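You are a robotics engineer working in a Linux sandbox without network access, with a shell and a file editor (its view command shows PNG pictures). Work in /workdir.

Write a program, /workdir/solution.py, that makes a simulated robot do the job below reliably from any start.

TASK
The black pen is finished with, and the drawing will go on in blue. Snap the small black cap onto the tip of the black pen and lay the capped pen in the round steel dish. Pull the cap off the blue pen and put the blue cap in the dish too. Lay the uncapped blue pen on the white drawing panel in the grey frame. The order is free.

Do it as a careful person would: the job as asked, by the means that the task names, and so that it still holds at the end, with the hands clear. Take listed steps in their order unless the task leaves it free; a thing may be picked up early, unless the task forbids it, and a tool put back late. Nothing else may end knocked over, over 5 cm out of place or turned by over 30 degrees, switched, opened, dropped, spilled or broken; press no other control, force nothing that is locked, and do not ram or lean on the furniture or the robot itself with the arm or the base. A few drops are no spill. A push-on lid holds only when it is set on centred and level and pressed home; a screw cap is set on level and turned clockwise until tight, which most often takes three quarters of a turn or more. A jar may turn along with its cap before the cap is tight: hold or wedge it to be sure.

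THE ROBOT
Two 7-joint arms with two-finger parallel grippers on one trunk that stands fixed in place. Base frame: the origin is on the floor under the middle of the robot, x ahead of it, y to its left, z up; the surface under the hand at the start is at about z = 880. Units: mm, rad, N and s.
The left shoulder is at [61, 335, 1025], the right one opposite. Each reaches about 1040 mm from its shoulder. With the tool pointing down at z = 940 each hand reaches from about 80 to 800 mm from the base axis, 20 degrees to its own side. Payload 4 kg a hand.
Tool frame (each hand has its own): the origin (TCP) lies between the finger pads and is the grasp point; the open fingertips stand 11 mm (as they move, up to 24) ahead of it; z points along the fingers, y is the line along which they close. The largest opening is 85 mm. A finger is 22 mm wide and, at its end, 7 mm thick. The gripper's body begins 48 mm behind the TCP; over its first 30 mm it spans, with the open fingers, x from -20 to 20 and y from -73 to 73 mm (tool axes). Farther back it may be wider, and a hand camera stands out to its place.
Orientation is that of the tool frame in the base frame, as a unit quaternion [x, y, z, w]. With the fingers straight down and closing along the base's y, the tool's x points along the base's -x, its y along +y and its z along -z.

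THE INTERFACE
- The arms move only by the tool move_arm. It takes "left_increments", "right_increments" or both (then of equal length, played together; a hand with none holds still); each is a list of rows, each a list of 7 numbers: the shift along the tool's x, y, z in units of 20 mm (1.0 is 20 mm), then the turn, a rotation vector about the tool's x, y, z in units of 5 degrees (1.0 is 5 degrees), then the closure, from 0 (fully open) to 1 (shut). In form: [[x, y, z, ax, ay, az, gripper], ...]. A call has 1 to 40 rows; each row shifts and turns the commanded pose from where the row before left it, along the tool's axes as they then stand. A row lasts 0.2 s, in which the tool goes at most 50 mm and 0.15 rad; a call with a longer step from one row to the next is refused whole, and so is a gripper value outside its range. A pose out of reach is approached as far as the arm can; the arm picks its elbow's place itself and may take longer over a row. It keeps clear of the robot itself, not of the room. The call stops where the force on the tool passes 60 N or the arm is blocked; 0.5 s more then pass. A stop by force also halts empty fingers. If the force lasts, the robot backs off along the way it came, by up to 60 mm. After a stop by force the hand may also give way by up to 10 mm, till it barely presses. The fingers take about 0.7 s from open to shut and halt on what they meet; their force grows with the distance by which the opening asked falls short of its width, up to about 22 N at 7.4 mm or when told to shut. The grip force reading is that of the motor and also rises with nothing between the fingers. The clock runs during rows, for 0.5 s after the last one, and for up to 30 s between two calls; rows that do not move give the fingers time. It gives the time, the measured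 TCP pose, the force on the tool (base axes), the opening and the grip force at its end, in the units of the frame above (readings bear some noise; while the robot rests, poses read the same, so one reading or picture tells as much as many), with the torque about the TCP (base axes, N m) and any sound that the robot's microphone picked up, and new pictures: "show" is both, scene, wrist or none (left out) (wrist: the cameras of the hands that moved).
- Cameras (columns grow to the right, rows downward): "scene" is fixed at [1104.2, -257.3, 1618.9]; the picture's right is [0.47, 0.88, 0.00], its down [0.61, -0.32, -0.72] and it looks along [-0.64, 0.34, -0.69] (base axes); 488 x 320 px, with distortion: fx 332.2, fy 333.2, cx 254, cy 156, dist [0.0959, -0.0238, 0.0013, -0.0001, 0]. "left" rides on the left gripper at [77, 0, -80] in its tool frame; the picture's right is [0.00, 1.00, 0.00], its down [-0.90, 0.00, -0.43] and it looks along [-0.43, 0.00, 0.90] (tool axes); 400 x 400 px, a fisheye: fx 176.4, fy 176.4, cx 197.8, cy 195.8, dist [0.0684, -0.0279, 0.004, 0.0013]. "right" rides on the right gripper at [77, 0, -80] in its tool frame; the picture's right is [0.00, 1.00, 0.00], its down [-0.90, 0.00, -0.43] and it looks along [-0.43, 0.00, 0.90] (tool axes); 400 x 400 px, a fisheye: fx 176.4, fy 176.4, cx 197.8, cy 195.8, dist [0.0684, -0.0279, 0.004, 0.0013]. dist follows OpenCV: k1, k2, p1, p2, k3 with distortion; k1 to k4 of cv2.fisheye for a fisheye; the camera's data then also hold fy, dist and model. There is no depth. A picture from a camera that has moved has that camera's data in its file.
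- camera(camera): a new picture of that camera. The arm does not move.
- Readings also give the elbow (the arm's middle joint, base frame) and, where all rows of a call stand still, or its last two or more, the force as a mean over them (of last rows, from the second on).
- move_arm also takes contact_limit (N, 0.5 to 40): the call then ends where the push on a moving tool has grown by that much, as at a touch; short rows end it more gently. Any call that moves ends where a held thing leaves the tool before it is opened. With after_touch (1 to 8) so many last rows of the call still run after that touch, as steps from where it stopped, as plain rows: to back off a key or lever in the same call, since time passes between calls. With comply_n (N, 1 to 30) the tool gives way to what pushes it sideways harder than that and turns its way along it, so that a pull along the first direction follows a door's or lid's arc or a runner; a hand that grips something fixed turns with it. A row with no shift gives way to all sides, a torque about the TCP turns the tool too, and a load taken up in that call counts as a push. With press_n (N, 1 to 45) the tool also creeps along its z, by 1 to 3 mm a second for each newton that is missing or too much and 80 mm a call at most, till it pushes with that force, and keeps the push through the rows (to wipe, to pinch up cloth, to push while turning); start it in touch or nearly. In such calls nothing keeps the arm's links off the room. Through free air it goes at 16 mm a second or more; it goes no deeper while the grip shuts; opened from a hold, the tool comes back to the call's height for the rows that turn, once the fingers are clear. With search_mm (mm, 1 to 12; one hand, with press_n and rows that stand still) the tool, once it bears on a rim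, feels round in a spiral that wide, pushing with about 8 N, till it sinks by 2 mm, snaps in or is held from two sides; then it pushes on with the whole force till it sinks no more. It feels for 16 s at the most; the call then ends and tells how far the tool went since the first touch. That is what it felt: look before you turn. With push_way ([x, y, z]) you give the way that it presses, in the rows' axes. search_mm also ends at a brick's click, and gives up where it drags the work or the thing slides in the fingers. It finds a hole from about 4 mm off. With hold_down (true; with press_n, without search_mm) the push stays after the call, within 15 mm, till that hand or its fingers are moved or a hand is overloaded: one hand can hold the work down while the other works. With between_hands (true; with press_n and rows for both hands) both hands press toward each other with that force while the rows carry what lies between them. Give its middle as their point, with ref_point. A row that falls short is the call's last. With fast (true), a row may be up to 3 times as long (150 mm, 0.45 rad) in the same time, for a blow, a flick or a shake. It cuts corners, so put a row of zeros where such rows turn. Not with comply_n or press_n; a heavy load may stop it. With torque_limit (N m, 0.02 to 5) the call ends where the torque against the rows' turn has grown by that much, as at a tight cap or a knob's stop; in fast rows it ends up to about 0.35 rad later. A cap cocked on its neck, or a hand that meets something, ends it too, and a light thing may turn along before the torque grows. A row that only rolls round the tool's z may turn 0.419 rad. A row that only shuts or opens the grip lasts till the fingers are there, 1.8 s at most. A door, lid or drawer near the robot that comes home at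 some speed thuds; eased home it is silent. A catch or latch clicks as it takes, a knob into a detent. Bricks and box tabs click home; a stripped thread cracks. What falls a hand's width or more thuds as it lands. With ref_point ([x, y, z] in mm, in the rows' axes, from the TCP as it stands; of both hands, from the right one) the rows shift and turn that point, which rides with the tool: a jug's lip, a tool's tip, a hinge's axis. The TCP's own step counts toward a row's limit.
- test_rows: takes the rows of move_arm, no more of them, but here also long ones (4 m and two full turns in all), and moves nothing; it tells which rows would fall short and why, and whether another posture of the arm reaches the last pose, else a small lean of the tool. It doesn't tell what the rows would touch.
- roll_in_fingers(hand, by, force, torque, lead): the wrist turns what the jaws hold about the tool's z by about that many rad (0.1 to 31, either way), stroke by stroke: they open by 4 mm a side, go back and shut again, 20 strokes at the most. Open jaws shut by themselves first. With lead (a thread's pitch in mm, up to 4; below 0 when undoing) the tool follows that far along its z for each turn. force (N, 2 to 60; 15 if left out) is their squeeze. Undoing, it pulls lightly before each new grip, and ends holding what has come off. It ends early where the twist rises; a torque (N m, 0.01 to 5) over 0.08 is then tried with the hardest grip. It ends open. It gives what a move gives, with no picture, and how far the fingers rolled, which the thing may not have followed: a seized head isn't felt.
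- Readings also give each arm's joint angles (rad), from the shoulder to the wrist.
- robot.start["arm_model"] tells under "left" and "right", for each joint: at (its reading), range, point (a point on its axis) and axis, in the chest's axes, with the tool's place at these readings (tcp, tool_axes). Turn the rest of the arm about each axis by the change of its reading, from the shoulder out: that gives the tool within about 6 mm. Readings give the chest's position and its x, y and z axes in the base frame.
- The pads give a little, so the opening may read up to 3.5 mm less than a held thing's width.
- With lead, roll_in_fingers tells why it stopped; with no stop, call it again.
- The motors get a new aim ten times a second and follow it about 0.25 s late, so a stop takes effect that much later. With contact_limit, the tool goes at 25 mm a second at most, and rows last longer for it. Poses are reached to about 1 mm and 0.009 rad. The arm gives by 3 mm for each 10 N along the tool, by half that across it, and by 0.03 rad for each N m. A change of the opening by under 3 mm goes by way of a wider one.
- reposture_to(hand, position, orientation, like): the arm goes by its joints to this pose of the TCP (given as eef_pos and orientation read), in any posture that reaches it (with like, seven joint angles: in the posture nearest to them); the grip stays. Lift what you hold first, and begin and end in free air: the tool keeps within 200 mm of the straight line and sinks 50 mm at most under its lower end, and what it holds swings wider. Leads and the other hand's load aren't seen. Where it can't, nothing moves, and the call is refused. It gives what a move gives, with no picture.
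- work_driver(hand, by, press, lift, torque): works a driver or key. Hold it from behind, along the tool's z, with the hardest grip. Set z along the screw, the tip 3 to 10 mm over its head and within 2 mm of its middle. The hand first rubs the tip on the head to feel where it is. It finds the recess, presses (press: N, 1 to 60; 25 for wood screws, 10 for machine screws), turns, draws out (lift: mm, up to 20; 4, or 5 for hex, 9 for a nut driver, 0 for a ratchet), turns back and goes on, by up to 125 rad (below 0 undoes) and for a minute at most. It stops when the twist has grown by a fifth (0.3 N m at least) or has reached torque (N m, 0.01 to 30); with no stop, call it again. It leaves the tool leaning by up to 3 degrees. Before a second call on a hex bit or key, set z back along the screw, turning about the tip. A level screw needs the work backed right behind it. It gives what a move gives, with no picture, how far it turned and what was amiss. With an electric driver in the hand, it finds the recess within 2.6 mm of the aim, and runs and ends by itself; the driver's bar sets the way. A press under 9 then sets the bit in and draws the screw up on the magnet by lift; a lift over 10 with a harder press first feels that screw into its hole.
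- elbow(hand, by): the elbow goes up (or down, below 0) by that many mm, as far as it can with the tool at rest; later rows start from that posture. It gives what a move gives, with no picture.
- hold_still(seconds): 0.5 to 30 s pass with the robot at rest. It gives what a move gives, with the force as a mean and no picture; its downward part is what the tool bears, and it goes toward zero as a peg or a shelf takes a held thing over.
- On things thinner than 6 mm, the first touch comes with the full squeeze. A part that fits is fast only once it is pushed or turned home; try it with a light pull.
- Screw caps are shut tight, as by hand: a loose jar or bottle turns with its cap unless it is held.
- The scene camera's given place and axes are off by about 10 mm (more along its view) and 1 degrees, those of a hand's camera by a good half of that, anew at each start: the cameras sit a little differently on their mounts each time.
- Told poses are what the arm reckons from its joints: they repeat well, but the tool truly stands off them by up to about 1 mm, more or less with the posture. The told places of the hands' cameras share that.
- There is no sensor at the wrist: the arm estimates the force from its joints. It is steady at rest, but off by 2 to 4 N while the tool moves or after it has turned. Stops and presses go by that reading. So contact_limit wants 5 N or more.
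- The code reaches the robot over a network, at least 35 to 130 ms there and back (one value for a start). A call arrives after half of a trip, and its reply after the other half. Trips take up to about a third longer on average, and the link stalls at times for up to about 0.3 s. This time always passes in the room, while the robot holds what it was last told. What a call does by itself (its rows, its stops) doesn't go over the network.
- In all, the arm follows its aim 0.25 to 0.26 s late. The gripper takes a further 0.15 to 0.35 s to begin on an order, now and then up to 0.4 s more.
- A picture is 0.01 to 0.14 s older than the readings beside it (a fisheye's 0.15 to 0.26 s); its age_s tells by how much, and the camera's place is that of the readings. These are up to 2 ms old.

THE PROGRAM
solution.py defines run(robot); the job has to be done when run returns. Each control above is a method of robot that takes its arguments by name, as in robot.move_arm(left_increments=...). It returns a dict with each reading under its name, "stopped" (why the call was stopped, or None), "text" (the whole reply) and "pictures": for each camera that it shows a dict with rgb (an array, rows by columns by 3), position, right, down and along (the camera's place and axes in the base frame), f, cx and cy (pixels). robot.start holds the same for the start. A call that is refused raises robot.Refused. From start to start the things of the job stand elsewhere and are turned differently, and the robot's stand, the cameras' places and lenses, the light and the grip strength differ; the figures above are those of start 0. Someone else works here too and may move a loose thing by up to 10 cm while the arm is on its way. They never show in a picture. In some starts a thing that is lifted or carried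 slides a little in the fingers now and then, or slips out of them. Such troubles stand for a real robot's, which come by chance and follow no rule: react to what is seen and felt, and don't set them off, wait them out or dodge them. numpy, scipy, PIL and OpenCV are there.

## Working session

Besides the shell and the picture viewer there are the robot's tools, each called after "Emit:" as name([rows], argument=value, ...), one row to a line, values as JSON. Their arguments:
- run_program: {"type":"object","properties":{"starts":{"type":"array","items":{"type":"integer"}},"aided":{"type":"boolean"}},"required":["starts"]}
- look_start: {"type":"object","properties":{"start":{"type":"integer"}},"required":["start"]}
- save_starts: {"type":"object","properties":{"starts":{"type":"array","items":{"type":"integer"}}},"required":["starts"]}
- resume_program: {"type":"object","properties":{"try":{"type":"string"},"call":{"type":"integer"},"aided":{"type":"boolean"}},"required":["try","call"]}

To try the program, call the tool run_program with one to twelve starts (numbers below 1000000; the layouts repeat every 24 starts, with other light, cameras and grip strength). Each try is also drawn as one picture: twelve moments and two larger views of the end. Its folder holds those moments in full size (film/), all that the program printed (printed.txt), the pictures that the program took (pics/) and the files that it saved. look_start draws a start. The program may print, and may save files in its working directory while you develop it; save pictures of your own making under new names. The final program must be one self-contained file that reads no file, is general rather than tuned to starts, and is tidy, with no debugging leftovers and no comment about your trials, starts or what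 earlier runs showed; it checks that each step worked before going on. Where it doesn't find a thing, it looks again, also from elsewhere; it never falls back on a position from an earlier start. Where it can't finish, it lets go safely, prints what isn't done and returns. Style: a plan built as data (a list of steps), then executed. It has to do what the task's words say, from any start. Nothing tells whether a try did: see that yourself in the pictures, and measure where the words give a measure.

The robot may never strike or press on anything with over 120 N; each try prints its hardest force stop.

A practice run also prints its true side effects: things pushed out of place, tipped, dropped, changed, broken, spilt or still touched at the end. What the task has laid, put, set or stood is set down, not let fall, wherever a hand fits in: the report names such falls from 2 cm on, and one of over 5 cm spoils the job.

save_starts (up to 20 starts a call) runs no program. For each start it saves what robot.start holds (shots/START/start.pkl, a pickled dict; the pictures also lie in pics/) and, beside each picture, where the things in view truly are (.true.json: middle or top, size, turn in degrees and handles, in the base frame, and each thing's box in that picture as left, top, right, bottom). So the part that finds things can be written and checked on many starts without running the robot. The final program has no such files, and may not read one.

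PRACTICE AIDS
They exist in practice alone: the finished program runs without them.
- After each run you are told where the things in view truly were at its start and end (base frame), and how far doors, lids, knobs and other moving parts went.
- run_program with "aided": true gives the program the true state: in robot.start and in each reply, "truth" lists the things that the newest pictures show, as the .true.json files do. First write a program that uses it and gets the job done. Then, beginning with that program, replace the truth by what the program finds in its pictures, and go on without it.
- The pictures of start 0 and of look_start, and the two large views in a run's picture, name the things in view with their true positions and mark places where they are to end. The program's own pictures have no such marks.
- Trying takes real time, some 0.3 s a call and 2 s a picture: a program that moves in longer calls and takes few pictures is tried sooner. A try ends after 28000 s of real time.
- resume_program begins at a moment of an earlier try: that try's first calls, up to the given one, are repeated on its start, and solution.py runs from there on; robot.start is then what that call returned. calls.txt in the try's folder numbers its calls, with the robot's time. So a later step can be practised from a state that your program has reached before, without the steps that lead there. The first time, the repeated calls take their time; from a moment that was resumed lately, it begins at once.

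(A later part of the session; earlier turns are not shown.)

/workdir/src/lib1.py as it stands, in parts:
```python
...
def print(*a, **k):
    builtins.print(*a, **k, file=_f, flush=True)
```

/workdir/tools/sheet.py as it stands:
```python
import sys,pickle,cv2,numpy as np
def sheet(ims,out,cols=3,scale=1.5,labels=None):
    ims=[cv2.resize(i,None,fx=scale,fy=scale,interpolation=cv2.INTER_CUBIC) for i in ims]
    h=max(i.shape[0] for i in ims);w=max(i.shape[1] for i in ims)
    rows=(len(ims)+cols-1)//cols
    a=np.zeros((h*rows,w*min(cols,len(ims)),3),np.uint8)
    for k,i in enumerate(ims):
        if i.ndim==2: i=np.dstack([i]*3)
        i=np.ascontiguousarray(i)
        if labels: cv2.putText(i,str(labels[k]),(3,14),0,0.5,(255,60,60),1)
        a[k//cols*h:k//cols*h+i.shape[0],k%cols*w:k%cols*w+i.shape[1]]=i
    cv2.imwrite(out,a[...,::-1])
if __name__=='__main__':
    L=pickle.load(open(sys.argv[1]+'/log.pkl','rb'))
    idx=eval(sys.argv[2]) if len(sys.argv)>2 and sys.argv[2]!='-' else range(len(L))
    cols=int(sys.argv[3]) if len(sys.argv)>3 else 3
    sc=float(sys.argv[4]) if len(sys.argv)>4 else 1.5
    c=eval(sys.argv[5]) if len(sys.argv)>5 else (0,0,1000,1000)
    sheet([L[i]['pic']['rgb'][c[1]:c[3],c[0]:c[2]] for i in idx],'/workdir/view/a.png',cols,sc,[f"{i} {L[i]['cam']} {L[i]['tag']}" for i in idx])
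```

Emit:
run_program(starts=[1,2,3,4,5,6,7,8,9,12,15,21], aided=true)

```text
start 1: the program ran to its end; ended at 134 s after 85 calls; force stops 0; side effects: none; picture: runs/011_start1/film.png
truly, at the start (base frame, mm): pen middle [458.0, 100.0, 885.0], turned -90.0 degrees; steel parts dish middle [306.0, 217.0, 901.0], turned -108.0 degrees; pen middle [458.0, -150.0, 886.0], turned -90.0 degrees; white drawing panel top [698.0, 174.0, 885.0], turned -90.0 degrees; pen cap middle [521.0, -151.0, 885.0], turned -90.0 degrees; pen cap middle [400.0, -31.0, 893.0], turned -90.0 degrees; wavy front clamp lever middle [590.0, 365.0, 894.0], turned to -0.0 degrees (shut 0.0, open 90.0); wavy contour stand middle [619.0, 396.0, 1019.0], turned -135.0 degrees; white drawing panel middle [698.0, 168.0, 884.0], turned -90.0 degrees; drawing frame middle [700.0, 175.0, 883.0], turned -90.0 degrees; pen cap middle [630.0, -373.0, 893.0], turned -70.0 degrees; wavy rear clamp lever middle [640.0, 415.0, 894.0], turned to -0.0 degrees (shut 0.0, open 90.0); pen middle [709.0, 267.0, 894.0], turned 107.0 degrees; spiral front clamp lever middle [690.0, 415.0, 894.0], turned to -0.0 degrees (shut 0.0, open 90.0); spiral contour stand middle [719.0, 446.0, 1029.0], turned -135.0 degrees; ruler middle [572.0, -478.0, 882.0], turned -88.0 degrees
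truly, at the end (base frame, mm): pen middle [304.0, 232.0, 915.0], turned 168.0 degrees; steel parts dish middle [306.0, 217.0, 901.0], turned -108.0 degrees; pen middle [699.0, 123.0, 890.0], turned -58.0 degrees; white drawing panel top [698.0, 174.0, 885.0], turned -90.0 degrees; white drawing panel middle [698.0, 168.0, 884.0], turned -90.0 degrees; drawing frame middle [700.0, 175.0, 883.0], turned -90.0 degrees; pen middle [709.0, 267.0, 894.0], turned 107.0 degrees; pen cap middle [270.0, 219.0, 899.0], turned -90.0 degrees; pen cap middle [304.0, 171.0, 902.0], turned -180.0 degrees; wavy front clamp lever middle [590.0, 365.0, 894.0], turned to -0.0 degrees (shut 0.0, open 90.0); wavy contour stand middle [619.0, 396.0, 1019.0], turned -135.0 degrees; spiral front clamp lever middle [690.0, 415.0, 894.0], turned to -0.0 degrees (shut 0.0, open 90.0); wavy rear clamp lever middle [640.0, 415.0, 894.0], turned to -0.0 degrees (shut 0.0, open 90.0); spiral contour stand middle [719.0, 446.0, 1029.0], turned -135.0 degrees; spiral rear clamp lever middle [740.0, 465.0, 894.0], turned to -0.0 degrees (shut 0.0, open 90.0); calibration angle middle [1035.0, 249.0, 880.0], turned -90.0 degrees
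truly, parts that move: wavy front clamp lever turns from 0 (shut) to 90 (open) degrees: -0 at the start, -0 to -0 on the way, -0 at the end; wavy rear clamp lever turns from 0 (shut) to 90 (open) degrees: -0 at the start, -0 to -0 on the way, -0 at the end; spiral front clamp lever turns from 0 (shut) to 90 (open) degrees: -0 at the start, -0 to -0 on the way, -0 at the end; wand switch slides from 0 (shut) to 8 (open) mm: 0 at the start, 0 to 0 on the way, 0 at the end; spiral rear clamp lever turns from 0 (shut) to 90 (open) degrees: -0 at the start, -0 to -0 on the way, -0 at the end

start 2: the program ran to its end; ended at 131 s after 85 calls; force stops 0; side effects: none; picture: runs/011_start2/film.png
truly, at the start (base frame, mm): pen middle [509.0, 49.0, 885.0], turned -90.0 degrees; steel parts dish middle [429.0, 317.0, 901.0], turned -164.0 degrees; pen middle [508.0, -200.0, 886.0], turned -90.0 degrees; white drawing panel top [748.0, 124.0, 885.0], turned -90.0 degrees; pen cap middle [450.0, -81.0, 893.0], turned -90.0 degrees; pen cap middle [571.0, -201.0, 885.0], turned -90.0 degrees; wavy front clamp lever middle [641.0, 315.0, 894.0], turned to -0.0 degrees (shut 0.0, open 90.0); wavy contour stand middle [669.0, 346.0, 1019.0], turned -135.0 degrees; wavy rear clamp lever middle [691.0, 365.0, 894.0], turned to -0.0 degrees (shut 0.0, open 90.0); white drawing panel middle [748.0, 117.0, 884.0], turned -90.0 degrees; pen cap middle [680.0, -423.0, 893.0], turned -70.0 degrees; drawing frame middle [750.0, 125.0, 883.0], turned -90.0 degrees; spiral contour stand middle [769.0, 396.0, 1029.0], turned -135.0 degrees
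truly, at the end (base frame, mm): pen middle [429.0, 333.0, 916.0], turned 167.0 degrees; steel parts dish middle [429.0, 317.0, 901.0], turned -164.0 degrees; pen middle [749.0, 75.0, 890.0], turned -57.0 degrees; white drawing panel top [748.0, 124.0, 885.0], turned -90.0 degrees; white drawing panel middle [748.0, 117.0, 884.0], turned -90.0 degrees; drawing frame middle [750.0, 125.0, 883.0], turned -90.0 degrees; pen cap middle [395.0, 320.0, 899.0], turned -90.0 degrees; pen cap middle [428.0, 273.0, 902.0], turned 180.0 degrees; pen middle [759.0, 216.0, 894.0], turned 107.0 degrees; wavy front clamp lever middle [641.0, 315.0, 894.0], turned to -0.0 degrees (shut 0.0, open 90.0); wavy contour stand middle [669.0, 346.0, 1019.0], turned -135.0 degrees; spiral front clamp lever middle [741.0, 365.0, 894.0], turned to -0.0 degrees (shut 0.0, open 90.0); wavy rear clamp lever middle [691.0, 365.0, 894.0], turned to -0.0 degrees (shut 0.0, open 90.0); spiral contour stand middle [769.0, 396.0, 1029.0], turned -135.0 degrees; spiral rear clamp lever middle [791.0, 415.0, 894.0], turned to -0.0 degrees (shut 0.0, open 90.0); calibration angle middle [1085.0, 199.0, 880.0], turned -90.0 degrees
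truly, parts that move: wavy front clamp lever turns from 0 (shut) to 90 (open) degrees: -0 at the start, -0 to -0 on the way, -0 at the end; wavy rear clamp lever turns from 0 (shut) to 90 (open) degrees: -0 at the start, -0 to -0 on the way, -0 at the end; spiral front clamp lever turns from 0 (shut) to 90 (open) degrees: -0 at the start, -0 to -0 on the way, -0 at the end; spiral rear clamp lever turns from 0 (shut) to 90 (open) degrees: -0 at the start, -0 to -0 on the way, -0 at the end

start 3: the program ran to its end; ended at 133 s after 85 calls; force stops 0; side effects: none; picture: runs/011_start3/film.png
truly, at the start (base frame, mm): pen middle [508.0, -1.0, 885.0], turned -90.0 degrees; steel parts dish middle [476.0, 432.0, 901.0], turned 76.0 degrees; pen middle [508.0, -250.0, 886.0], turned -90.0 degrees; white drawing panel top [748.0, 74.0, 885.0], turned -90.0 degrees; pen cap middle [450.0, -131.0, 893.0], turned -90.0 degrees; pen cap middle [571.0, -251.0, 885.0], turned -90.0 degrees; wavy contour stand middle [669.0, 296.0, 1019.0], turned -135.0 degrees; wavy front clamp lever middle [641.0, 265.0, 894.0], turned to -0.0 degrees (shut 0.0, open 90.0); wavy rear clamp lever middle [691.0, 315.0, 894.0], turned to -0.0 degrees (shut 0.0, open 90.0); spiral contour stand middle [769.0, 346.0, 1029.0], turned -135.0 degrees; white drawing panel middle [748.0, 67.0, 884.0], turned -90.0 degrees; drawing frame middle [750.0, 75.0, 883.0], turned -90.0 degrees; spiral front clamp lever middle [741.0, 315.0, 894.0], turned to -0.0 degrees (shut 0.0, open 90.0)
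truly, at the end (base frame, mm): pen middle [475.0, 448.0, 916.0], turned 168.0 degrees; steel parts dish middle [476.0, 432.0, 901.0], turned 76.0 degrees; pen middle [749.0, 25.0, 890.0], turned -58.0 degrees; white drawing panel top [748.0, 74.0, 885.0], turned -90.0 degrees; white drawing panel middle [748.0, 67.0, 884.0], turned -90.0 degrees; drawing frame middle [750.0, 75.0, 883.0], turned -90.0 degrees; pen middle [759.0, 167.0, 894.0], turned 107.0 degrees; pen cap middle [441.0, 436.0, 899.0], turned -90.0 degrees; pen cap middle [474.0, 387.0, 902.0], turned -180.0 degrees; wavy front clamp lever middle [641.0, 265.0, 894.0], turned to -0.0 degrees (shut 0.0, open 90.0); wavy contour stand middle [669.0, 296.0, 1019.0], turned -135.0 degrees; spiral front clamp lever middle [741.0, 315.0, 894.0], turned to -0.0 degrees (shut 0.0, open 90.0); wavy rear clamp lever middle [691.0, 315.0, 894.0], turned to -0.0 degrees (shut 0.0, open 90.0); spiral contour stand middle [769.0, 346.0, 1029.0], turned -135.0 degrees; spiral rear clamp lever middle [791.0, 365.0, 894.0], turned to -0.0 degrees (shut 0.0, open 90.0); calibration angle middle [1085.0, 149.0, 880.0], turned -90.0 degrees
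truly, parts that move: wavy front clamp lever turns from 0 (shut) to 90 (open) degrees: -0 at the start, -0 to -0 on the way, -0 at the end; wavy rear clamp lever turns from 0 (shut) to 90 (open) degrees: -0 at the start, -0 to -0 on the way, -0 at the end; spiral front clamp lever turns from 0 (shut) to 90 (open) degrees: -0 at the start, -0 to -0 on the way, -0 at the end; spiral rear clamp lever turns from 0 (shut) to 90 (open) degrees: -0 at the start, -0 to -0 on the way, -0 at the end

start 4: the program ran to its end; ended at 29 s after 17 calls; force stops 0; side effects: none; picture: runs/011_start4/film.png
truly, at the start (base frame, mm): pen middle [559.0, 49.0, 885.0], turned -90.0 degrees; steel parts dish middle [471.0, 226.0, 901.0], turned 163.0 degrees; pen middle [558.0, -200.0, 886.0], turned -90.0 degrees; white drawing panel top [798.0, 124.0, 885.0], turned -90.0 degrees; pen cap middle [500.0, -81.0, 893.0], turned -90.0 degrees; pen cap middle [621.0, -201.0, 885.0], turned -90.0 degrees; wavy front clamp lever middle [691.0, 315.0, 894.0], turned to -0.0 degrees (shut 0.0, open 90.0); wavy contour stand middle [719.0, 346.0, 1019.0], turned -135.0 degrees; wavy rear clamp lever middle [741.0, 365.0, 894.0], turned to -0.0 degrees (shut 0.0, open 90.0); pen cap middle [730.0, -423.0, 893.0], turned -70.0 degrees; white drawing panel middle [798.0, 117.0, 884.0], turned -90.0 degrees; drawing frame middle [800.0, 125.0, 883.0], turned -90.0 degrees
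truly, at the end (base frame, mm): pen middle [584.0, 139.0, 886.0], turned 100.0 degrees; steel parts dish middle [471.0, 226.0, 901.0], turned 163.0 degrees; pen middle [558.0, -200.0, 886.0], turned -90.0 degrees; white drawing panel top [798.0, 124.0, 885.0], turned -90.0 degrees; pen cap middle [500.0, -81.0, 893.0], turned -90.0 degrees; pen cap middle [621.0, -201.0, 885.0], turned -90.0 degrees; white drawing panel middle [798.0, 117.0, 884.0], turned -90.0 degrees; drawing frame middle [800.0, 125.0, 883.0], turned -90.0 degrees; wavy front clamp lever middle [691.0, 315.0, 894.0], turned to -0.0 degrees (shut 0.0, open 90.0); pen middle [809.0, 217.0, 894.0], turned 107.0 degrees; wavy contour stand middle [719.0, 346.0, 1019.0], turned -135.0 degrees; wavy rear clamp lever middle [741.0, 365.0, 894.0], turned to -0.0 degrees (shut 0.0, open 90.0); pen cap middle [730.0, -423.0, 893.0], turned -70.0 degrees; spiral front clamp lever middle [791.0, 365.0, 894.0], turned to -0.0 degrees (shut 0.0, open 90.0); ruler middle [672.0, -528.0, 882.0], turned -88.0 degrees; spiral contour stand middle [819.0, 396.0, 1029.0], turned -135.0 degrees
truly, parts that move: wavy front clamp lever turns from 0 (shut) to 90 (open) degrees: -0 at the start, -0 to -0 on the way, -0 at the end; wavy rear clamp lever turns from 0 (shut) to 90 (open) degrees: -0 at the start, -0 to -0 on the way, -0 at the end; spiral front clamp lever turns from 0 (shut) to 90 (open) degrees: -0 at the start, -0 to -0 on the way, -0 at the end

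start 5: the program ran to its end; ended at 130 s after 85 calls; force stops 0; side effects: none; picture: runs/011_start5/film.png
truly, at the start (base frame, mm): pen middle [508.0, 0.0, 885.0], turned -90.0 degrees; steel parts dish middle [383.0, 177.0, 901.0], turned -155.0 degrees; pen middle [508.0, -250.0, 886.0], turned -90.0 degrees; white drawing panel top [748.0, 74.0, 885.0], turned -90.0 degrees; pen cap middle [450.0, -131.0, 893.0], turned -90.0 degrees; pen cap middle [571.0, -251.0, 885.0], turned -90.0 degrees; wavy front clamp lever middle [640.0, 265.0, 894.0], turned to -0.0 degrees (shut 0.0, open 90.0); wavy contour stand middle [669.0, 296.0, 1019.0], turned -135.0 degrees; wavy rear clamp lever middle [690.0, 315.0, 894.0], turned to -0.0 degrees (shut 0.0, open 90.0); white drawing panel middle [748.0, 68.0, 884.0], turned -90.0 degrees; drawing frame middle [750.0, 75.0, 883.0], turned -90.0 degrees; spiral contour stand middle [769.0, 346.0, 1029.0], turned -135.0 degrees; spiral front clamp lever middle [740.0, 315.0, 894.0], turned to -0.0 degrees (shut 0.0, open 90.0); pen middle [759.0, 167.0, 894.0], turned 107.0 degrees
truly, at the end (base frame, mm): pen middle [384.0, 193.0, 916.0], turned 168.0 degrees; steel parts dish middle [383.0, 177.0, 901.0], turned -155.0 degrees; pen middle [748.0, 24.0, 890.0], turned -58.0 degrees; white drawing panel top [748.0, 74.0, 885.0], turned -90.0 degrees; white drawing panel middle [748.0, 68.0, 884.0], turned -90.0 degrees; drawing frame middle [750.0, 75.0, 883.0], turned -90.0 degrees; pen middle [759.0, 167.0, 894.0], turned 107.0 degrees; pen cap middle [350.0, 179.0, 899.0], turned -90.0 degrees; pen cap middle [383.0, 132.0, 902.0], turned -179.0 degrees; wavy front clamp lever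 middle [640.0, 265.0, 894.0], turned to -0.0 degrees (shut 0.0, open 90.0); wavy contour stand middle [669.0, 296.0, 1019.0], turned -135.0 degrees; spiral front clamp lever middle [740.0, 315.0, 894.0], turned to -0.0 degrees (shut 0.0, open 90.0); wavy rear clamp lever middle [690.0, 315.0, 894.0], turned to -0.0 degrees (shut 0.0, open 90.0); spiral contour stand middle [769.0, 346.0, 1029.0], turned -135.0 degrees; spiral rear clamp lever middle [790.0, 365.0, 894.0], turned to -0.0 degrees (shut 0.0, open 90.0); calibration angle middle [1085.0, 149.0, 880.0], turned -90.0 degrees
truly, parts that move: wavy front clamp lever turns from 0 (shut) to 90 (open) degrees: -0 at the start, -0 to -0 on the way, -0 at the end; wavy rear clamp lever turns from 0 (shut) to 90 (open) degrees: -0 at the start, -0 to -0 on the way, -0 at the end; spiral front clamp lever turns from 0 (shut) to 90 (open) degrees: -0 at the start, -0 to -0 on the way, -0 at the end; spiral rear clamp lever turns from 0 (shut) to 90 (open) degrees: -0 at the start, -0 to -0 on the way, -0 at the end

start 6: the program ran to its end; ended at 127 s after 85 calls; force stops 0; side effects: none; picture: runs/011_start6/film.png
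truly, at the start (base frame, mm): pen middle [508.0, -1.0, 885.0], turned -90.0 degrees; steel parts dish middle [521.0, 116.0, 901.0], turned 161.0 degrees; pen middle [508.0, -250.0, 886.0], turned -90.0 degrees; white drawing panel top [748.0, 74.0, 885.0], turned -90.0 degrees; pen cap middle [450.0, -131.0, 893.0], turned -90.0 degrees; pen cap middle [571.0, -251.0, 885.0], turned -90.0 degrees; wavy front clamp lever middle [641.0, 265.0, 894.0], turned to -0.0 degrees (shut 0.0, open 90.0); pen cap middle [680.0, -473.0, 893.0], turned -70.0 degrees; wavy contour stand middle [669.0, 296.0, 1019.0], turned -135.0 degrees
truly, at the end (base frame, mm): pen middle [519.0, 133.0, 916.0], turned 169.0 degrees; steel parts dish middle [519.0, 117.0, 901.0], turned 164.0 degrees; pen middle [749.0, 24.0, 890.0], turned -58.0 degrees; white drawing panel top [748.0, 74.0, 885.0], turned -90.0 degrees; white drawing panel middle [748.0, 67.0, 884.0], turned -90.0 degrees; drawing frame middle [750.0, 75.0, 883.0], turned -90.0 degrees; pen middle [759.0, 167.0, 894.0], turned 107.0 degrees; pen cap middle [518.0, 73.0, 902.0], turned 179.0 degrees; pen cap middle [485.0, 121.0, 899.0], turned -90.0 degrees; wavy front clamp lever middle [641.0, 265.0, 894.0], turned to -0.0 degrees (shut 0.0, open 90.0); wavy contour stand middle [669.0, 296.0, 1019.0], turned -135.0 degrees; spiral front clamp lever middle [741.0, 315.0, 894.0], turned to -0.0 degrees (shut 0.0, open 90.0); wavy rear clamp lever middle [691.0, 315.0, 894.0], turned to -0.0 degrees (shut 0.0, open 90.0); spiral contour stand middle [769.0, 346.0, 1029.0], turned -135.0 degrees; spiral rear clamp lever middle [791.0, 365.0, 894.0], turned to -0.0 degrees (shut 0.0, open 90.0); calibration angle middle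 [1085.0, 149.0, 880.0], turned -90.0 degrees
truly, parts that move: wavy front clamp lever turns from 0 (shut) to 90 (open) degrees: -0 at the start, -0 to -0 on the way, -0 at the end; wavy rear clamp lever turns from 0 (shut) to 90 (open) degrees: -0 at the start, -0 to -0 on the way, -0 at the end; spiral front clamp lever turns from 0 (shut) to 90 (open) degrees: -0 at the start, -0 to -0 on the way, -0 at the end; spiral rear clamp lever turns from 0 (shut) to 90 (open) degrees: -0 at the start, -0 to -0 on the way, -0 at the end

start 7: the program ran to its end; ended at 127 s after 85 calls; force stops 0; side effects: none; picture: runs/011_start7/film.png
truly, at the start (base frame, mm): pen middle [509.0, 49.0, 885.0], turned -90.0 degrees; steel parts dish middle [365.0, 390.0, 901.0], turned -177.0 degrees; pen middle [508.0, -200.0, 886.0], turned -90.0 degrees; white drawing panel top [748.0, 124.0, 885.0], turned -90.0 degrees; pen cap middle [450.0, -81.0, 893.0], turned -90.0 degrees; pen cap middle [571.0, -201.0, 885.0], turned -90.0 degrees; wavy front clamp lever middle [641.0, 315.0, 894.0], turned to -0.0 degrees (shut 0.0, open 90.0); wavy contour stand middle [669.0, 346.0, 1019.0], turned -135.0 degrees; wavy rear clamp lever middle [691.0, 365.0, 894.0], turned to -0.0 degrees (shut 0.0, open 90.0); white drawing panel middle [748.0, 117.0, 884.0], turned -90.0 degrees; drawing frame middle [750.0, 125.0, 883.0], turned -90.0 degrees; spiral front clamp lever middle [741.0, 365.0, 894.0], turned to -0.0 degrees (shut 0.0, open 90.0); spiral contour stand middle [769.0, 396.0, 1029.0], turned -135.0 degrees; pen middle [759.0, 217.0, 894.0], turned 107.0 degrees; pen cap middle [680.0, -423.0, 893.0], turned -70.0 degrees
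truly, at the end (base frame, mm): pen middle [366.0, 405.0, 916.0], turned 168.0 degrees; steel parts dish middle [365.0, 390.0, 901.0], turned -177.0 degrees; pen middle [750.0, 75.0, 890.0], turned -58.0 degrees; white drawing panel top [748.0, 124.0, 885.0], turned -90.0 degrees; white drawing panel middle [748.0, 117.0, 884.0], turned -90.0 degrees; drawing frame middle [750.0, 125.0, 883.0], turned -90.0 degrees; pen cap middle [365.0, 345.0, 902.0], turned 180.0 degrees; pen cap middle [332.0, 395.0, 899.0], turned -93.0 degrees; pen middle [759.0, 217.0, 894.0], turned 107.0 degrees; wavy front clamp lever middle [641.0, 315.0, 894.0], turned to -0.0 degrees (shut 0.0, open 90.0); wavy contour stand middle [669.0, 346.0, 1019.0], turned -135.0 degrees; spiral front clamp lever middle [741.0, 365.0, 894.0], turned to -0.0 degrees (shut 0.0, open 90.0); wavy rear clamp lever middle [691.0, 365.0, 894.0], turned to -0.0 degrees (shut 0.0, open 90.0); spiral contour stand middle [769.0, 396.0, 1029.0], turned -135.0 degrees; spiral rear clamp lever middle [791.0, 415.0, 894.0], turned to -0.0 degrees (shut 0.0, open 90.0); calibration angle middle [1085.0, 199.0, 880.0], turned -90.0 degrees
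truly, parts that move: wavy front clamp lever turns from 0 (shut) to 90 (open) degrees: -0 at the start, -0 to -0 on the way, -0 at the end; wavy rear clamp lever turns from 0 (shut) to 90 (open) degrees: -0 at the start, -0 to -0 on the way, -0 at the end; spiral front clamp lever turns from 0 (shut) to 90 (open) degrees: -0 at the start, -0 to -0 on the way, -0 at the end; spiral rear clamp lever turns from 0 (shut) to 90 (open) degrees: -0 at the start, -0 to -0 on the way, -0 at the end

start 8: the program ran to its end; ended at 138 s after 85 calls; force stops 0; side effects: spare pen3/cap tipped; picture: runs/011_start8/film.png
truly, at the start (base frame, mm): pen middle [509.0, 49.0, 885.0], turned -90.0 degrees; steel parts dish middle [387.0, 329.0, 901.0], turned -91.0 degrees; pen middle [508.0, -200.0, 886.0], turned -90.0 degrees; white drawing panel top [748.0, 124.0, 885.0], turned -90.0 degrees; pen cap middle [450.0, -81.0, 893.0], turned -90.0 degrees; wavy front clamp lever middle [641.0, 315.0, 894.0], turned to -0.0 degrees (shut 0.0, open 90.0); wavy contour stand middle [669.0, 346.0, 1019.0], turned -135.0 degrees; pen cap middle [571.0, -201.0, 885.0], turned -90.0 degrees; wavy rear clamp lever middle [691.0, 365.0, 894.0], turned to -0.0 degrees (shut 0.0, open 90.0); white drawing panel middle [748.0, 117.0, 884.0], turned -90.0 degrees; drawing frame middle [750.0, 125.0, 883.0], turned -90.0 degrees; spiral front clamp lever middle [741.0, 365.0, 894.0], turned to -0.0 degrees (shut 0.0, open 90.0); spiral contour stand middle [769.0, 396.0, 1029.0], turned -135.0 degrees; pen middle [759.0, 217.0, 894.0], turned 107.0 degrees
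truly, at the end (base frame, mm): pen middle [388.0, 345.0, 913.0], turned 142.0 degrees; steel parts dish middle [387.0, 329.0, 901.0], turned -91.0 degrees; pen middle [751.0, 74.0, 890.0], turned -58.0 degrees; white drawing panel top [748.0, 124.0, 885.0], turned -90.0 degrees; white drawing panel middle [748.0, 117.0, 884.0], turned -90.0 degrees; drawing frame middle [750.0, 125.0, 883.0], turned -90.0 degrees; pen cap middle [350.0, 330.0, 899.0], turned -91.0 degrees; pen middle [759.0, 217.0, 894.0], turned 107.0 degrees; wavy front clamp lever middle [641.0, 315.0, 894.0], turned to -0.0 degrees (shut 0.0, open 90.0); wavy contour stand middle [669.0, 346.0, 1019.0], turned -135.0 degrees; spiral front clamp lever middle [741.0, 365.0, 894.0], turned to -0.0 degrees (shut 0.0, open 90.0); wavy rear clamp lever middle [691.0, 365.0, 894.0], turned to -0.0 degrees (shut 0.0, open 90.0); spiral contour stand middle [769.0, 396.0, 1029.0], turned -135.0 degrees; spiral rear clamp lever middle [791.0, 415.0, 894.0], turned to -0.0 degrees (shut 0.0, open 90.0); calibration angle middle [1085.0, 199.0, 880.0], turned -90.0 degrees; pen cap middle [357.0, -94.0, 886.0], turned 47.0 degrees
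truly, parts that move: wavy front clamp lever turns from 0 (shut) to 90 (open) degrees: -0 at the start, -0 to -0 on the way, -0 at the end; wavy rear clamp lever turns from 0 (shut) to 90 (open) degrees: -0 at the start, -0 to -0 on the way, -0 at the end; spiral front clamp lever turns from 0 (shut) to 90 (open) degrees: -0 at the start, -0 to -0 on the way, -0 at the end; spiral rear clamp lever turns from 0 (shut) to 90 (open) degrees: -0 at the start, -0 to -0 on the way, -0 at the end

start 9: the program ran to its end; ended at 132 s after 85 calls; force stops 0; side effects: none; picture: runs/011_start9/film.png
truly, at the start (base frame, mm): pen middle [558.0, 50.0, 885.0], turned -90.0 degrees; steel parts dish middle [558.0, 267.0, 901.0], turned 78.0 degrees; pen middle [558.0, -200.0, 886.0], turned -90.0 degrees; white drawing panel top [798.0, 124.0, 885.0], turned -90.0 degrees; pen cap middle [500.0, -81.0, 893.0], turned -90.0 degrees; pen cap middle [621.0, -201.0, 885.0], turned -90.0 degrees; wavy front clamp lever middle [690.0, 315.0, 894.0], turned to -0.0 degrees (shut 0.0, open 90.0); wavy contour stand middle [719.0, 346.0, 1019.0], turned -135.0 degrees; wavy rear clamp lever middle [740.0, 365.0, 894.0], turned to -0.0 degrees (shut 0.0, open 90.0); pen cap middle [730.0, -423.0, 893.0], turned -70.0 degrees
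truly, at the end (base frame, mm): pen middle [556.0, 283.0, 916.0], turned 157.0 degrees; steel parts dish middle [558.0, 267.0, 901.0], turned 78.0 degrees; pen middle [801.0, 74.0, 890.0], turned -58.0 degrees; white drawing panel top [798.0, 124.0, 885.0], turned -90.0 degrees; white drawing panel middle [798.0, 118.0, 884.0], turned -90.0 degrees; drawing frame middle [800.0, 125.0, 883.0], turned -90.0 degrees; pen middle [809.0, 217.0, 894.0], turned 107.0 degrees; pen cap middle [524.0, 269.0, 899.0], turned -90.0 degrees; wavy front clamp lever middle [690.0, 315.0, 894.0], turned to -0.0 degrees (shut 0.0, open 90.0); pen cap middle [556.0, 223.0, 902.0], turned -175.0 degrees; wavy contour stand middle [719.0, 346.0, 1019.0], turned -135.0 degrees; spiral front clamp lever middle [790.0, 365.0, 894.0], turned to -0.0 degrees (shut 0.0, open 90.0); wavy rear clamp lever middle [740.0, 365.0, 894.0], turned to -0.0 degrees (shut 0.0, open 90.0); spiral contour stand middle [819.0, 396.0, 1029.0], turned -135.0 degrees; spiral rear clamp lever middle [840.0, 415.0, 894.0], turned to -0.0 degrees (shut 0.0, open 90.0); calibration angle middle [1135.0, 199.0, 880.0], turned -90.0 degrees
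truly, parts that move: wavy front clamp lever turns from 0 (shut) to 90 (open) degrees: -0 at the start, -0 to -0 on the way, -0 at the end; wavy rear clamp lever turns from 0 (shut) to 90 (open) degrees: -0 at the start, -0 to -0 on the way, -0 at the end; spiral front clamp lever turns from 0 (shut) to 90 (open) degrees: -0 at the start, -0 to -0 on the way, -0 at the end; spiral rear clamp lever turns from 0 (shut) to 90 (open) degrees: -0 at the start, -0 to -0 on the way, -0 at the end

start 12: the program ran to its end; ended at 130 s after 85 calls; force stops 0; side effects: none; picture: runs/011_start12/film.png
truly, at the start (base frame, mm): pen middle [558.0, -1.0, 885.0], turned -90.0 degrees; steel parts dish middle [547.0, 200.0, 901.0], turned 108.0 degrees; pen middle [558.0, -250.0, 886.0], turned -90.0 degrees; white drawing panel top [798.0, 74.0, 885.0], turned -90.0 degrees; pen cap middle [500.0, -131.0, 893.0], turned -90.0 degrees; pen cap middle [621.0, -251.0, 885.0], turned -90.0 degrees; main switch middle [356.0, -220.0, 785.0], turned to 90.0 degrees (shut 0.0, open 90.0); light knob middle [355.0, -320.0, 785.0], turned to 90.0 degrees (shut 0.0, open 90.0)
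truly, at the end (base frame, mm): pen middle [548.0, 217.0, 916.0], turned 168.0 degrees; steel parts dish middle [547.0, 200.0, 901.0], turned 108.0 degrees; pen middle [801.0, 22.0, 891.0], turned -59.0 degrees; white drawing panel top [798.0, 74.0, 885.0], turned -90.0 degrees; white drawing panel middle [798.0, 67.0, 884.0], turned -90.0 degrees; drawing frame middle [800.0, 75.0, 883.0], turned -90.0 degrees; pen middle [809.0, 167.0, 894.0], turned 107.0 degrees; pen cap middle [512.0, 202.0, 899.0], turned -90.0 degrees; pen cap middle [548.0, 156.0, 902.0], turned -180.0 degrees; wavy front clamp lever middle [691.0, 265.0, 894.0], turned to -0.0 degrees (shut 0.0, open 90.0); wavy contour stand middle [719.0, 296.0, 1019.0], turned -135.0 degrees; spiral front clamp lever middle [791.0, 315.0, 894.0], turned to -0.0 degrees (shut 0.0, open 90.0); wavy rear clamp lever middle [741.0, 315.0, 894.0], turned to -0.0 degrees (shut 0.0, open 90.0); spiral contour stand middle [819.0, 346.0, 1029.0], turned -135.0 degrees; spiral rear clamp lever middle [841.0, 365.0, 894.0], turned to -0.0 degrees (shut 0.0, open 90.0); calibration angle middle [1135.0, 149.0, 880.0], turned -90.0 degrees
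truly, parts that move: main switch turns from 0 (shut) to 90 (open) degrees: 90 at the start, 90 to 90 on the way, 90 at the end; light knob turns from 0 (shut) to 90 (open) degrees: 90 at the start, 90 to 90 on the way, 90 at the end; wavy front clamp lever turns from 0 (shut) to 90 (open) degrees: -0 at the start, -0 to -0 on the way, -0 at the end; wavy rear clamp lever turns from 0 (shut) to 90 (open) degrees: -0 at the start, -0 to -0 on the way, -0 at the end; spiral front clamp lever turns from 0 (shut) to 90 (open) degrees: -0 at the start, -0 to -0 on the way, -0 at the end; spiral rear clamp lever turns from 0 (shut) to 90 (open) degrees: -0 at the start, -0 to -0 on the way, -0 at the end

start 15: the program ran to its end; ended at 127 s after 85 calls; force stops 0; side effects: none; picture: runs/011_start15/film.png
truly, at the start (base frame, mm): pen middle [509.0, 49.0, 885.0], turned -90.0 degrees; steel parts dish middle [419.0, 283.0, 901.0], turned -137.0 degrees; pen middle [508.0, -200.0, 886.0], turned -90.0 degrees; white drawing panel top [748.0, 124.0, 885.0], turned -90.0 degrees; pen cap middle [450.0, -81.0, 893.0], turned -90.0 degrees; wavy front clamp lever middle [641.0, 315.0, 894.0], turned to -0.0 degrees (shut 0.0, open 90.0); wavy contour stand middle [669.0, 346.0, 1019.0], turned -135.0 degrees; pen cap middle [571.0, -201.0, 885.0], turned -90.0 degrees; wavy rear clamp lever middle [691.0, 365.0, 894.0], turned to -0.0 degrees (shut 0.0, open 90.0); spiral contour stand middle [769.0, 396.0, 1029.0], turned -135.0 degrees; spiral front clamp lever middle [741.0, 365.0, 894.0], turned to -0.0 degrees (shut 0.0, open 90.0); white drawing panel middle [748.0, 117.0, 884.0], turned -90.0 degrees; drawing frame middle [750.0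, 125.0, 883.0], turned -90.0 degrees
truly, at the end (base frame, mm): pen middle [418.0, 299.0, 916.0], turned 168.0 degrees; steel parts dish middle [419.0, 283.0, 901.0], turned -137.0 degrees; pen middle [753.0, 75.0, 891.0], turned -59.0 degrees; white drawing panel top [748.0, 124.0, 885.0], turned -90.0 degrees; white drawing panel middle [748.0, 117.0, 884.0], turned -90.0 degrees; drawing frame middle [750.0, 125.0, 883.0], turned -90.0 degrees; pen cap middle [382.0, 284.0, 899.0], turned -90.0 degrees; pen middle [759.0, 217.0, 894.0], turned 107.0 degrees; pen cap middle [418.0, 238.0, 902.0], turned -180.0 degrees; wavy front clamp lever middle [641.0, 315.0, 894.0], turned to -0.0 degrees (shut 0.0, open 90.0); wavy contour stand middle [669.0, 346.0, 1019.0], turned -135.0 degrees; spiral front clamp lever middle [741.0, 365.0, 894.0], turned to -0.0 degrees (shut 0.0, open 90.0); wavy rear clamp lever middle [691.0, 365.0, 894.0], turned to -0.0 degrees (shut 0.0, open 90.0); spiral contour stand middle [769.0, 396.0, 1029.0], turned -135.0 degrees; spiral rear clamp lever middle [791.0, 415.0, 894.0], turned to -0.0 degrees (shut 0.0, open 90.0); calibration angle middle [1085.0, 199.0, 880.0], turned -90.0 degrees
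truly, parts that move: wavy front clamp lever turns from 0 (shut) to 90 (open) degrees: -0 at the start, -0 to -0 on the way, -0 at the end; wavy rear clamp lever turns from 0 (shut) to 90 (open) degrees: -0 at the start, -0 to -0 on the way, -0 at the end; spiral front clamp lever turns from 0 (shut) to 90 (open) degrees: -0 at the start, -0 to -0 on the way, -0 at the end; spiral rear clamp lever turns from 0 (shut) to 90 (open) degrees: -0 at the start, -0 to -0 on the way, -0 at the end

start 21: the program ran to its end; ended at 126 s after 85 calls; force stops 0; side effects: none; picture: runs/011_start21/film.png
truly, at the start (base frame, mm): pen middle [458.0, -1.0, 885.0], turned -90.0 degrees; steel parts dish middle [438.0, 135.0, 901.0], turned 105.0 degrees; pen middle [458.0, -250.0, 886.0], turned -90.0 degrees; white drawing panel top [698.0, 74.0, 885.0], turned -90.0 degrees; pen cap middle [400.0, -131.0, 893.0], turned -90.0 degrees; pen cap middle [521.0, -251.0, 885.0], turned -90.0 degrees; wavy contour stand middle [619.0, 296.0, 1019.0], turned -135.0 degrees; wavy front clamp lever middle [591.0, 265.0, 894.0], turned to -0.0 degrees (shut 0.0, open 90.0); wavy rear clamp lever middle [641.0, 315.0, 894.0], turned to -0.0 degrees (shut 0.0, open 90.0); spiral contour stand middle [719.0, 346.0, 1029.0], turned -135.0 degrees; drawing frame middle [700.0, 75.0, 883.0], turned -90.0 degrees; white drawing panel middle [698.0, 67.0, 884.0], turned -90.0 degrees; spiral front clamp lever middle [691.0, 315.0, 894.0], turned to -0.0 degrees (shut 0.0, open 90.0); pen middle [709.0, 167.0, 894.0], turned 107.0 degrees; pen cap middle [630.0, -473.0, 893.0], turned -70.0 degrees; spiral rear clamp lever middle [741.0, 365.0, 894.0], turned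 to -0.0 degrees (shut 0.0, open 90.0)
truly, at the end (base frame, mm): pen middle [439.0, 152.0, 916.0], turned 168.0 degrees; steel parts dish middle [438.0, 135.0, 901.0], turned 105.0 degrees; pen middle [698.0, 27.0, 890.0], turned -58.0 degrees; white drawing panel top [698.0, 74.0, 885.0], turned -90.0 degrees; white drawing panel middle [698.0, 67.0, 884.0], turned -90.0 degrees; drawing frame middle [700.0, 75.0, 883.0], turned -90.0 degrees; pen middle [709.0, 167.0, 894.0], turned 107.0 degrees; pen cap middle [438.0, 91.0, 902.0], turned -179.0 degrees; pen cap middle [402.0, 139.0, 899.0], turned -90.0 degrees; wavy front clamp lever middle [591.0, 265.0, 894.0], turned to -0.0 degrees (shut 0.0, open 90.0); wavy contour stand middle [619.0, 296.0, 1019.0], turned -135.0 degrees; spiral front clamp lever middle [691.0, 315.0, 894.0], turned to -0.0 degrees (shut 0.0, open 90.0); wavy rear clamp lever middle [641.0, 315.0, 894.0], turned to -0.0 degrees (shut 0.0, open 90.0); spiral contour stand middle [719.0, 346.0, 1029.0], turned -135.0 degrees; spiral rear clamp lever middle [741.0, 365.0, 894.0], turned to -0.0 degrees (shut 0.0, open 90.0); calibration angle middle [1035.0, 149.0, 880.0], turned -90.0 degrees
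truly, parts that move: wavy front clamp lever turns from 0 (shut) to 90 (open) degrees: -0 at the start, -0 to -0 on the way, -0 at the end; wavy rear clamp lever turns from 0 (shut) to 90 (open) degrees: -0 at the start, -0 to -0 on the way, -0 at the end; spiral front clamp lever turns from 0 (shut) to 90 (open) degrees: -0 at the start, -0 to -0 on the way, -0 at the end; spiral rear clamp lever turns from 0 (shut) to 90 (open) degrees: -0 at the start, -0 to -0 on the way, -0 at the end
```

```bash
cd /workdir; for s in 1 2 3 5 6 7 8 9 12 15 21; do echo -n "$s: "; grep -o "\['[a-z ,]*'\]$" runs/011_start$s/out.txt | tr '\n' ' '; grep -c "reach\|short" runs/011_start$s/out.txt;  done; grep "truth" runs/011_start4/out.txt | cut -c1-70; grep -v truth runs/011_start4/out.txt | sed -n 5,10p | cut -c1-130; echo; python3 - <<'E'
import pickle
L=pickle.load(open('/workdir/runs/011_start8/log.pkl','rb'))
for l in L[:14]:
    print(l['tag'],l['read']['time'],[(t['centre'],t['yaw'],t['tilt']) for t in l['truth'] if t['name']=='pen cap' and t['centre'][0]<560])
E
grep -v truth runs/011_start8/out.txt | sed -n 13,24p | cut -c1-150; grep -h "w 1[01]" runs/011_start*/out.txt | awk '{for(i=1;i<=NF;i++) if($i=="w") print int($(i+2)+.5)}' | sort -n | uniq -c | tr '\n' ' '
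```

```text
1: ['snap'] ['pop'] 0
2: ['snap'] ['pop'] 0
3: ['snap'] ['pop'] 0
5: ['snap'] ['pop'] 0
6: ['snap'] ['pop'] 0
7: ['snap'] ['pop'] 0
8: ['pop'] 0
9: ['snap'] ['pop'] 0
12: ['snap'] ['pop'] 0
15: ['snap'] ['pop'] 0
21: ['snap'] ['pop'] 0
  truth survey [('pen', [559.0, 49.0, 885.0], -90.0, 90), ('pen', [558
  truth survey [('pen', [559.0, 49.0, 885.0], -90.0, 90), ('pen', [558
  truth panel [('pen', [559.0, 49.0, 885.0], -90.0, 90), ('pen', [558.
  truth black [('pen', [571.0, 69.0, 886.0], 94.0, 90), ('pen', [558.0
  truth black [('pen', [584.0, 139.0, 886.0], 100.0, 90), ('pen', [558
  truth lost [('pen', [584.0, 139.0, 886.0], 100.0, 90), ('pen', [558.
  truth lost [('pen', [584.0, 139.0, 886.0], 100.0, 90), ('pen', [558.
  truth lost [('pen', [584.0, 139.0, 886.0], 100.0, 90), ('pen', [558.
t14 l [558.9  48.6 950.7] e[-0.1 -0.4  0.7] 0.1 F [-3.1, 1.1, -1.9] w 85.1 0.0  
t20 l [570.9  69.1 926.6] e[-0.1  0.1  1.6] 0.3 F [-0.8, -0.2, -0.1] w 28.5 0.1  
t23 l [570.7  68.9 904.2] e[-0.3 -0.1  9.2] 0.2 F [0.0, 0.4, 1.0] w 28.5 0.1 stopped in row 14 (left hand): the force on the tool 
t24 l [571.   69.1 905.5] e[0.3 0.2 0.1] 0.1 F [0.9, 0.9, -0.1] w 28.5 0.1  
t26 l [571.   69.1 905.5]  F [0.8, 0.6, 0.1] w 0.0 36.0  
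LOST left time: 25.8

survey 6.4 [([450.0, -81.0, 893.0], -90.0, 0)]
survey 6.4 [([450.0, -81.0, 893.0], -90.0, 0)]
panel 8.8 [([450.0, -81.0, 893.0], -90.0, 0)]
black 14.0 [([450.0, -81.0, 893.0], -90.0, 0)]
black 20.3 [([450.0, -81.0, 893.0], -90.0, 0)]
held 27.9 [([450.0, -81.0, 893.0], -90.0, 0)]
captop 33.6 [([450.0, -81.0, 893.0], -90.0, 0)]
cap 37.3 [([450.0, -81.0, 893.0], -90.0, 0)]
cap 38.2 [([450.0, -81.0, 893.0], -90.0, 0)]
held 42.5 [([449.0, -80.0, 943.0], -90.0, 0)]
pre 48.0 [([427.0, -116.0, 941.0], 179.0, 90)]
pre 48.0 [([427.0, -116.0, 941.0], 179.0, 90)]
capped 58.2 [([357.0, -94.0, 886.0], 47.0, 90)]
capped 58.2 [([357.0, -94.0, 886.0], 47.0, 90)]
t37 r [449.4 -72.2 956.4] e[-0.6  0.6  0.3] 0.2 F [-3.7, -1.3, -2.9] w 30.3 0.0  
t38 r [449.6 -72.6 941.3] e[-0.4  0.2  0.2] 0.4 F [-3.3, -0.4, -3.2] w 30.3 0.0  
t40 r [450.  -73.2 915.9] e[ 0.  -0.4 -0.2] 0.3 F [-2.0, -1.2, -2.7] w 30.3 0.1  
t41 r [449.9 -73.2 916.6]  F [-1.7, -0.9, -2.6] w 11.6 31.8  
t42 r [449.3 -72.4 966.4] e[-0.7  0.4  0.3] 0.3 F [-1.7, -1.0, -2.7] w 11.6 32.0  
t46 r [ 433.4 -157.1  946.2] e[-0.4 -0.   0.4] 0.4 F [1.0, 1.5, -0.1] w 11.6 32.1  
t48 l [414.6 -22.1 953.6] e[ 0.4  0.4 -0.2] 0.3 F [-1.2, 1.0, 0.5] w 11.2 31.3  
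t48 r [ 433.2 -139.   946.2] e[-0.6  0.1  0.4] 0.5 F [0.3, 2.4, -0.7] w 11.6 31.2  
t51 r [ 435.8 -117.1  944.8] e[ 2. -8. -1.] 1.0 F [0.9, -11.5, -1.5] w 11.6 32.0  
t54 r [437.8 -98.  943.8] e[  4.  -12.9  -2. ] 1.4 F [2.7, -21.9, -1.8] w 11.6 32.2  
t56 r [ 433.5 -110.7  945.6] e[-0.3 -2.6 -0.2] 0.6 F [0.1, -3.7, -0.9] w 11.6 31.8  
t57 r [ 433.  -107.7  945.3]  F [-0.3, 2.3, -1.3] w 34.3 0.0  
      5 20      25 21       9 22      52 23       7 25      23 26       3 30      30 31      35 32      30 33      26 34       2 36      29 37       3 39      26 40       2 41       4 43      27 44 
```

```bash
cd /workdir && grep "truth" runs/011_start8/out.txt | sed -n 4,13p | cut -c1-62; python3 - <<'E'
import pickle,sys;sys.path.insert(0,'tools')
from sheet import *
ims=[];lab=[]
for s in [8,1,15,6]:
    L=pickle.load(open(f'/workdir/runs/011_start{s}/log.pkl','rb'))
    for tag,cam,c in [('pre','left',(150,85)),('pre','right',(150,150)),('capped','left',(150,110)),('bpre','left',(150,125)),('captop','right',(150,70))]:
        l=[l for l in L if l['tag']==tag and l['cam']==cam][0]
        i=l['pic']['rgb'][c[1]:c[1]+100,c[0]:c[0]+100].astype(float)
        ims.append((255*np.clip(i/np.percentile(i,98),0,1)**.7).astype(np.uint8));lab.append(f'{s} {tag} {cam}')
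sheet(ims,'view/a.png',5,3,lab)
E
```

```text
  truth black [('pen', [457.0, 83.0, 886.0], 99.0, 90), ('pen'
  truth black [('pen', [457.0, 83.0, 886.0], 99.0, 90), ('pen'
  truth held [('pen', [456.0, 83.0, 941.0], 98.0, 90), ('pen',
  truth captop [('pen', [428.0, 117.0, 950.0], 0.0, 90), ('pen
  truth cap [('pen', [429.0, 117.0, 950.0], 0.0, 90), ('pen', 
  truth cap [('pen', [428.0, 117.0, 950.0], 0.0, 90), ('pen', 
  truth held [('pen', [429.0, 117.0, 950.0], 0.0, 90), ('pen',
  truth pre [('pen', [428.0, -23.0, 940.0], 0.0, 90), ('pen', 
  truth pre [('pen', [428.0, -22.0, 940.0], 0.0, 90), ('pen', 
  truth capped [('pen', [428.0, -23.0, 940.0], 0.0, 90), ('pen
```

View /workdir/view/a.png

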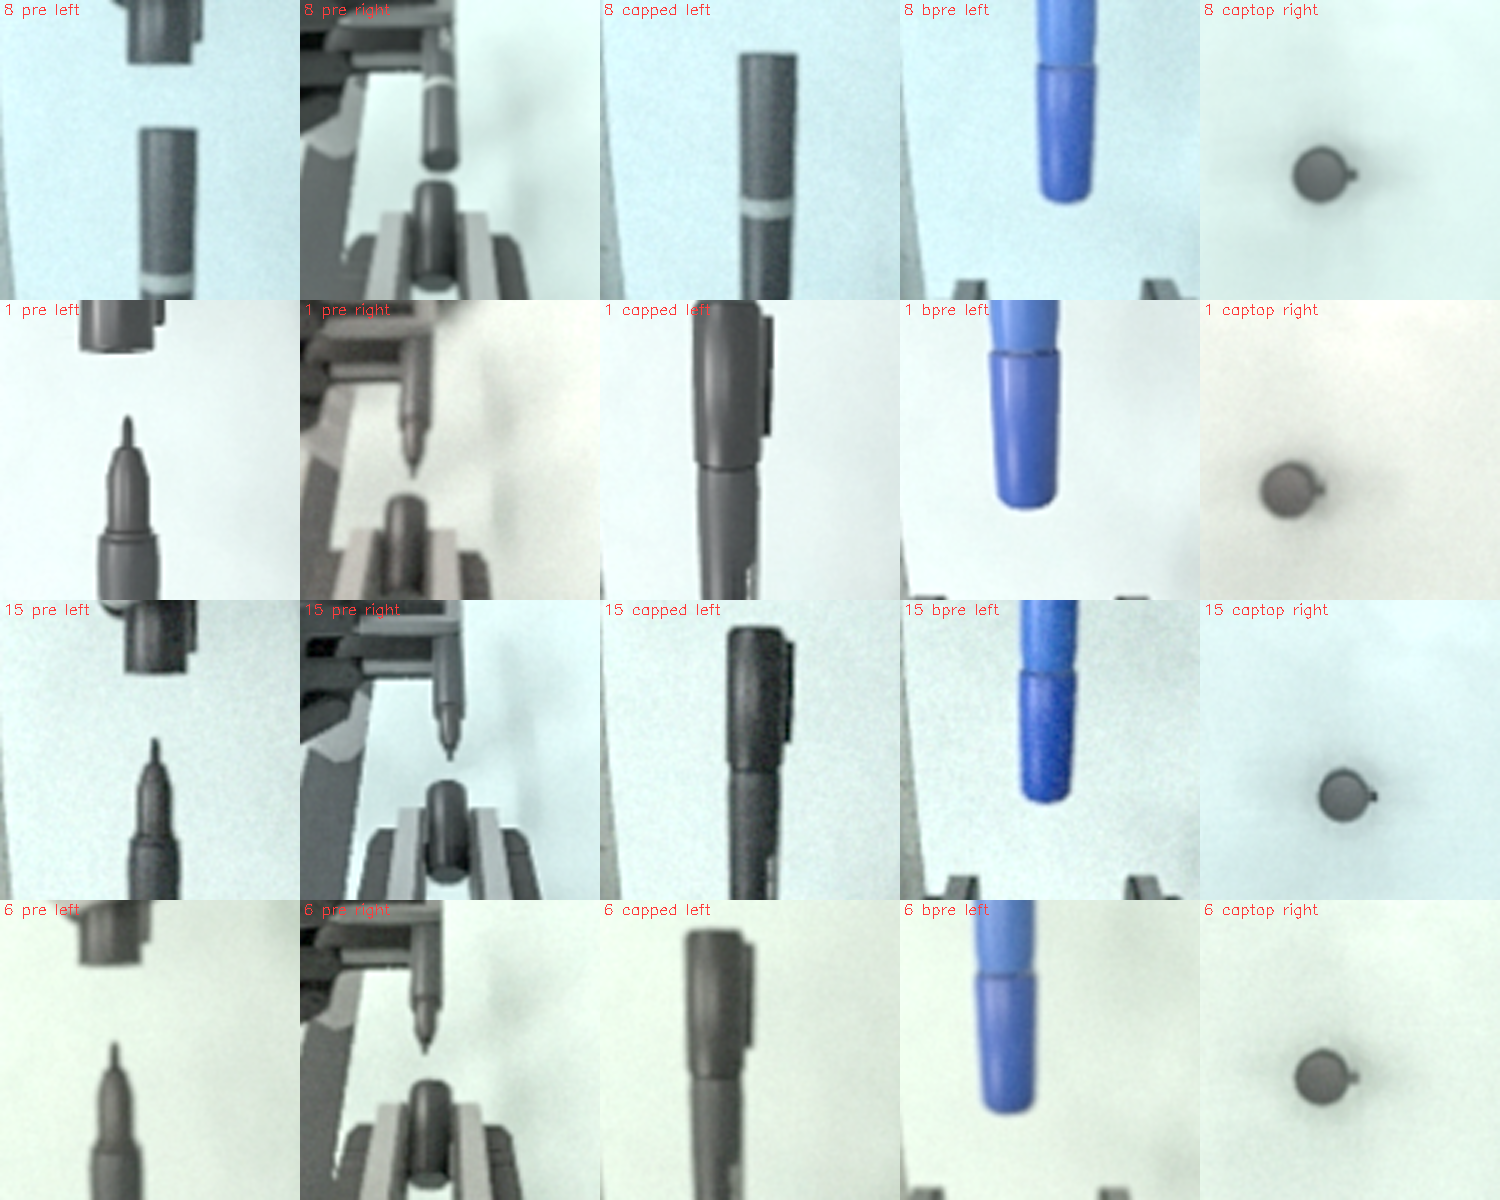

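```bash
cd /workdir && python3 - <<'E'
import pickle,sys,cv2,numpy as np
L=pickle.load(open(f'/workdir/runs/011_start3/log.pkl','rb'))
l=[l for l in L if l['tag']=='blue'][0]
i=l['pic']['rgb'].astype(float)
i=(255*np.clip(i/np.percentile(i,98),0,1)**.6).astype(np.uint8)[200:400]
i=cv2.resize(i,None,fx=4.5,fy=4.5,interpolation=cv2.INTER_CUBIC)
for x in range(0,400,20): cv2.putText(i,str(x),(int(x*4.5),12),0,.4,(255,0,0)); 
for y in range(200,400,20):
    cv2.putText(i,str(y),(0,int((y-200)*4.5)+4),0,.4,(255,0,0))
    for x in range(0,400,20): cv2.circle(i,(int(x*4.5+2),int((y-200)*4.5+2)),1,(255,0,0),-1)
cv2.imwrite('view/a.png',i[...,::-1])
E
```

```text
(no output)
```

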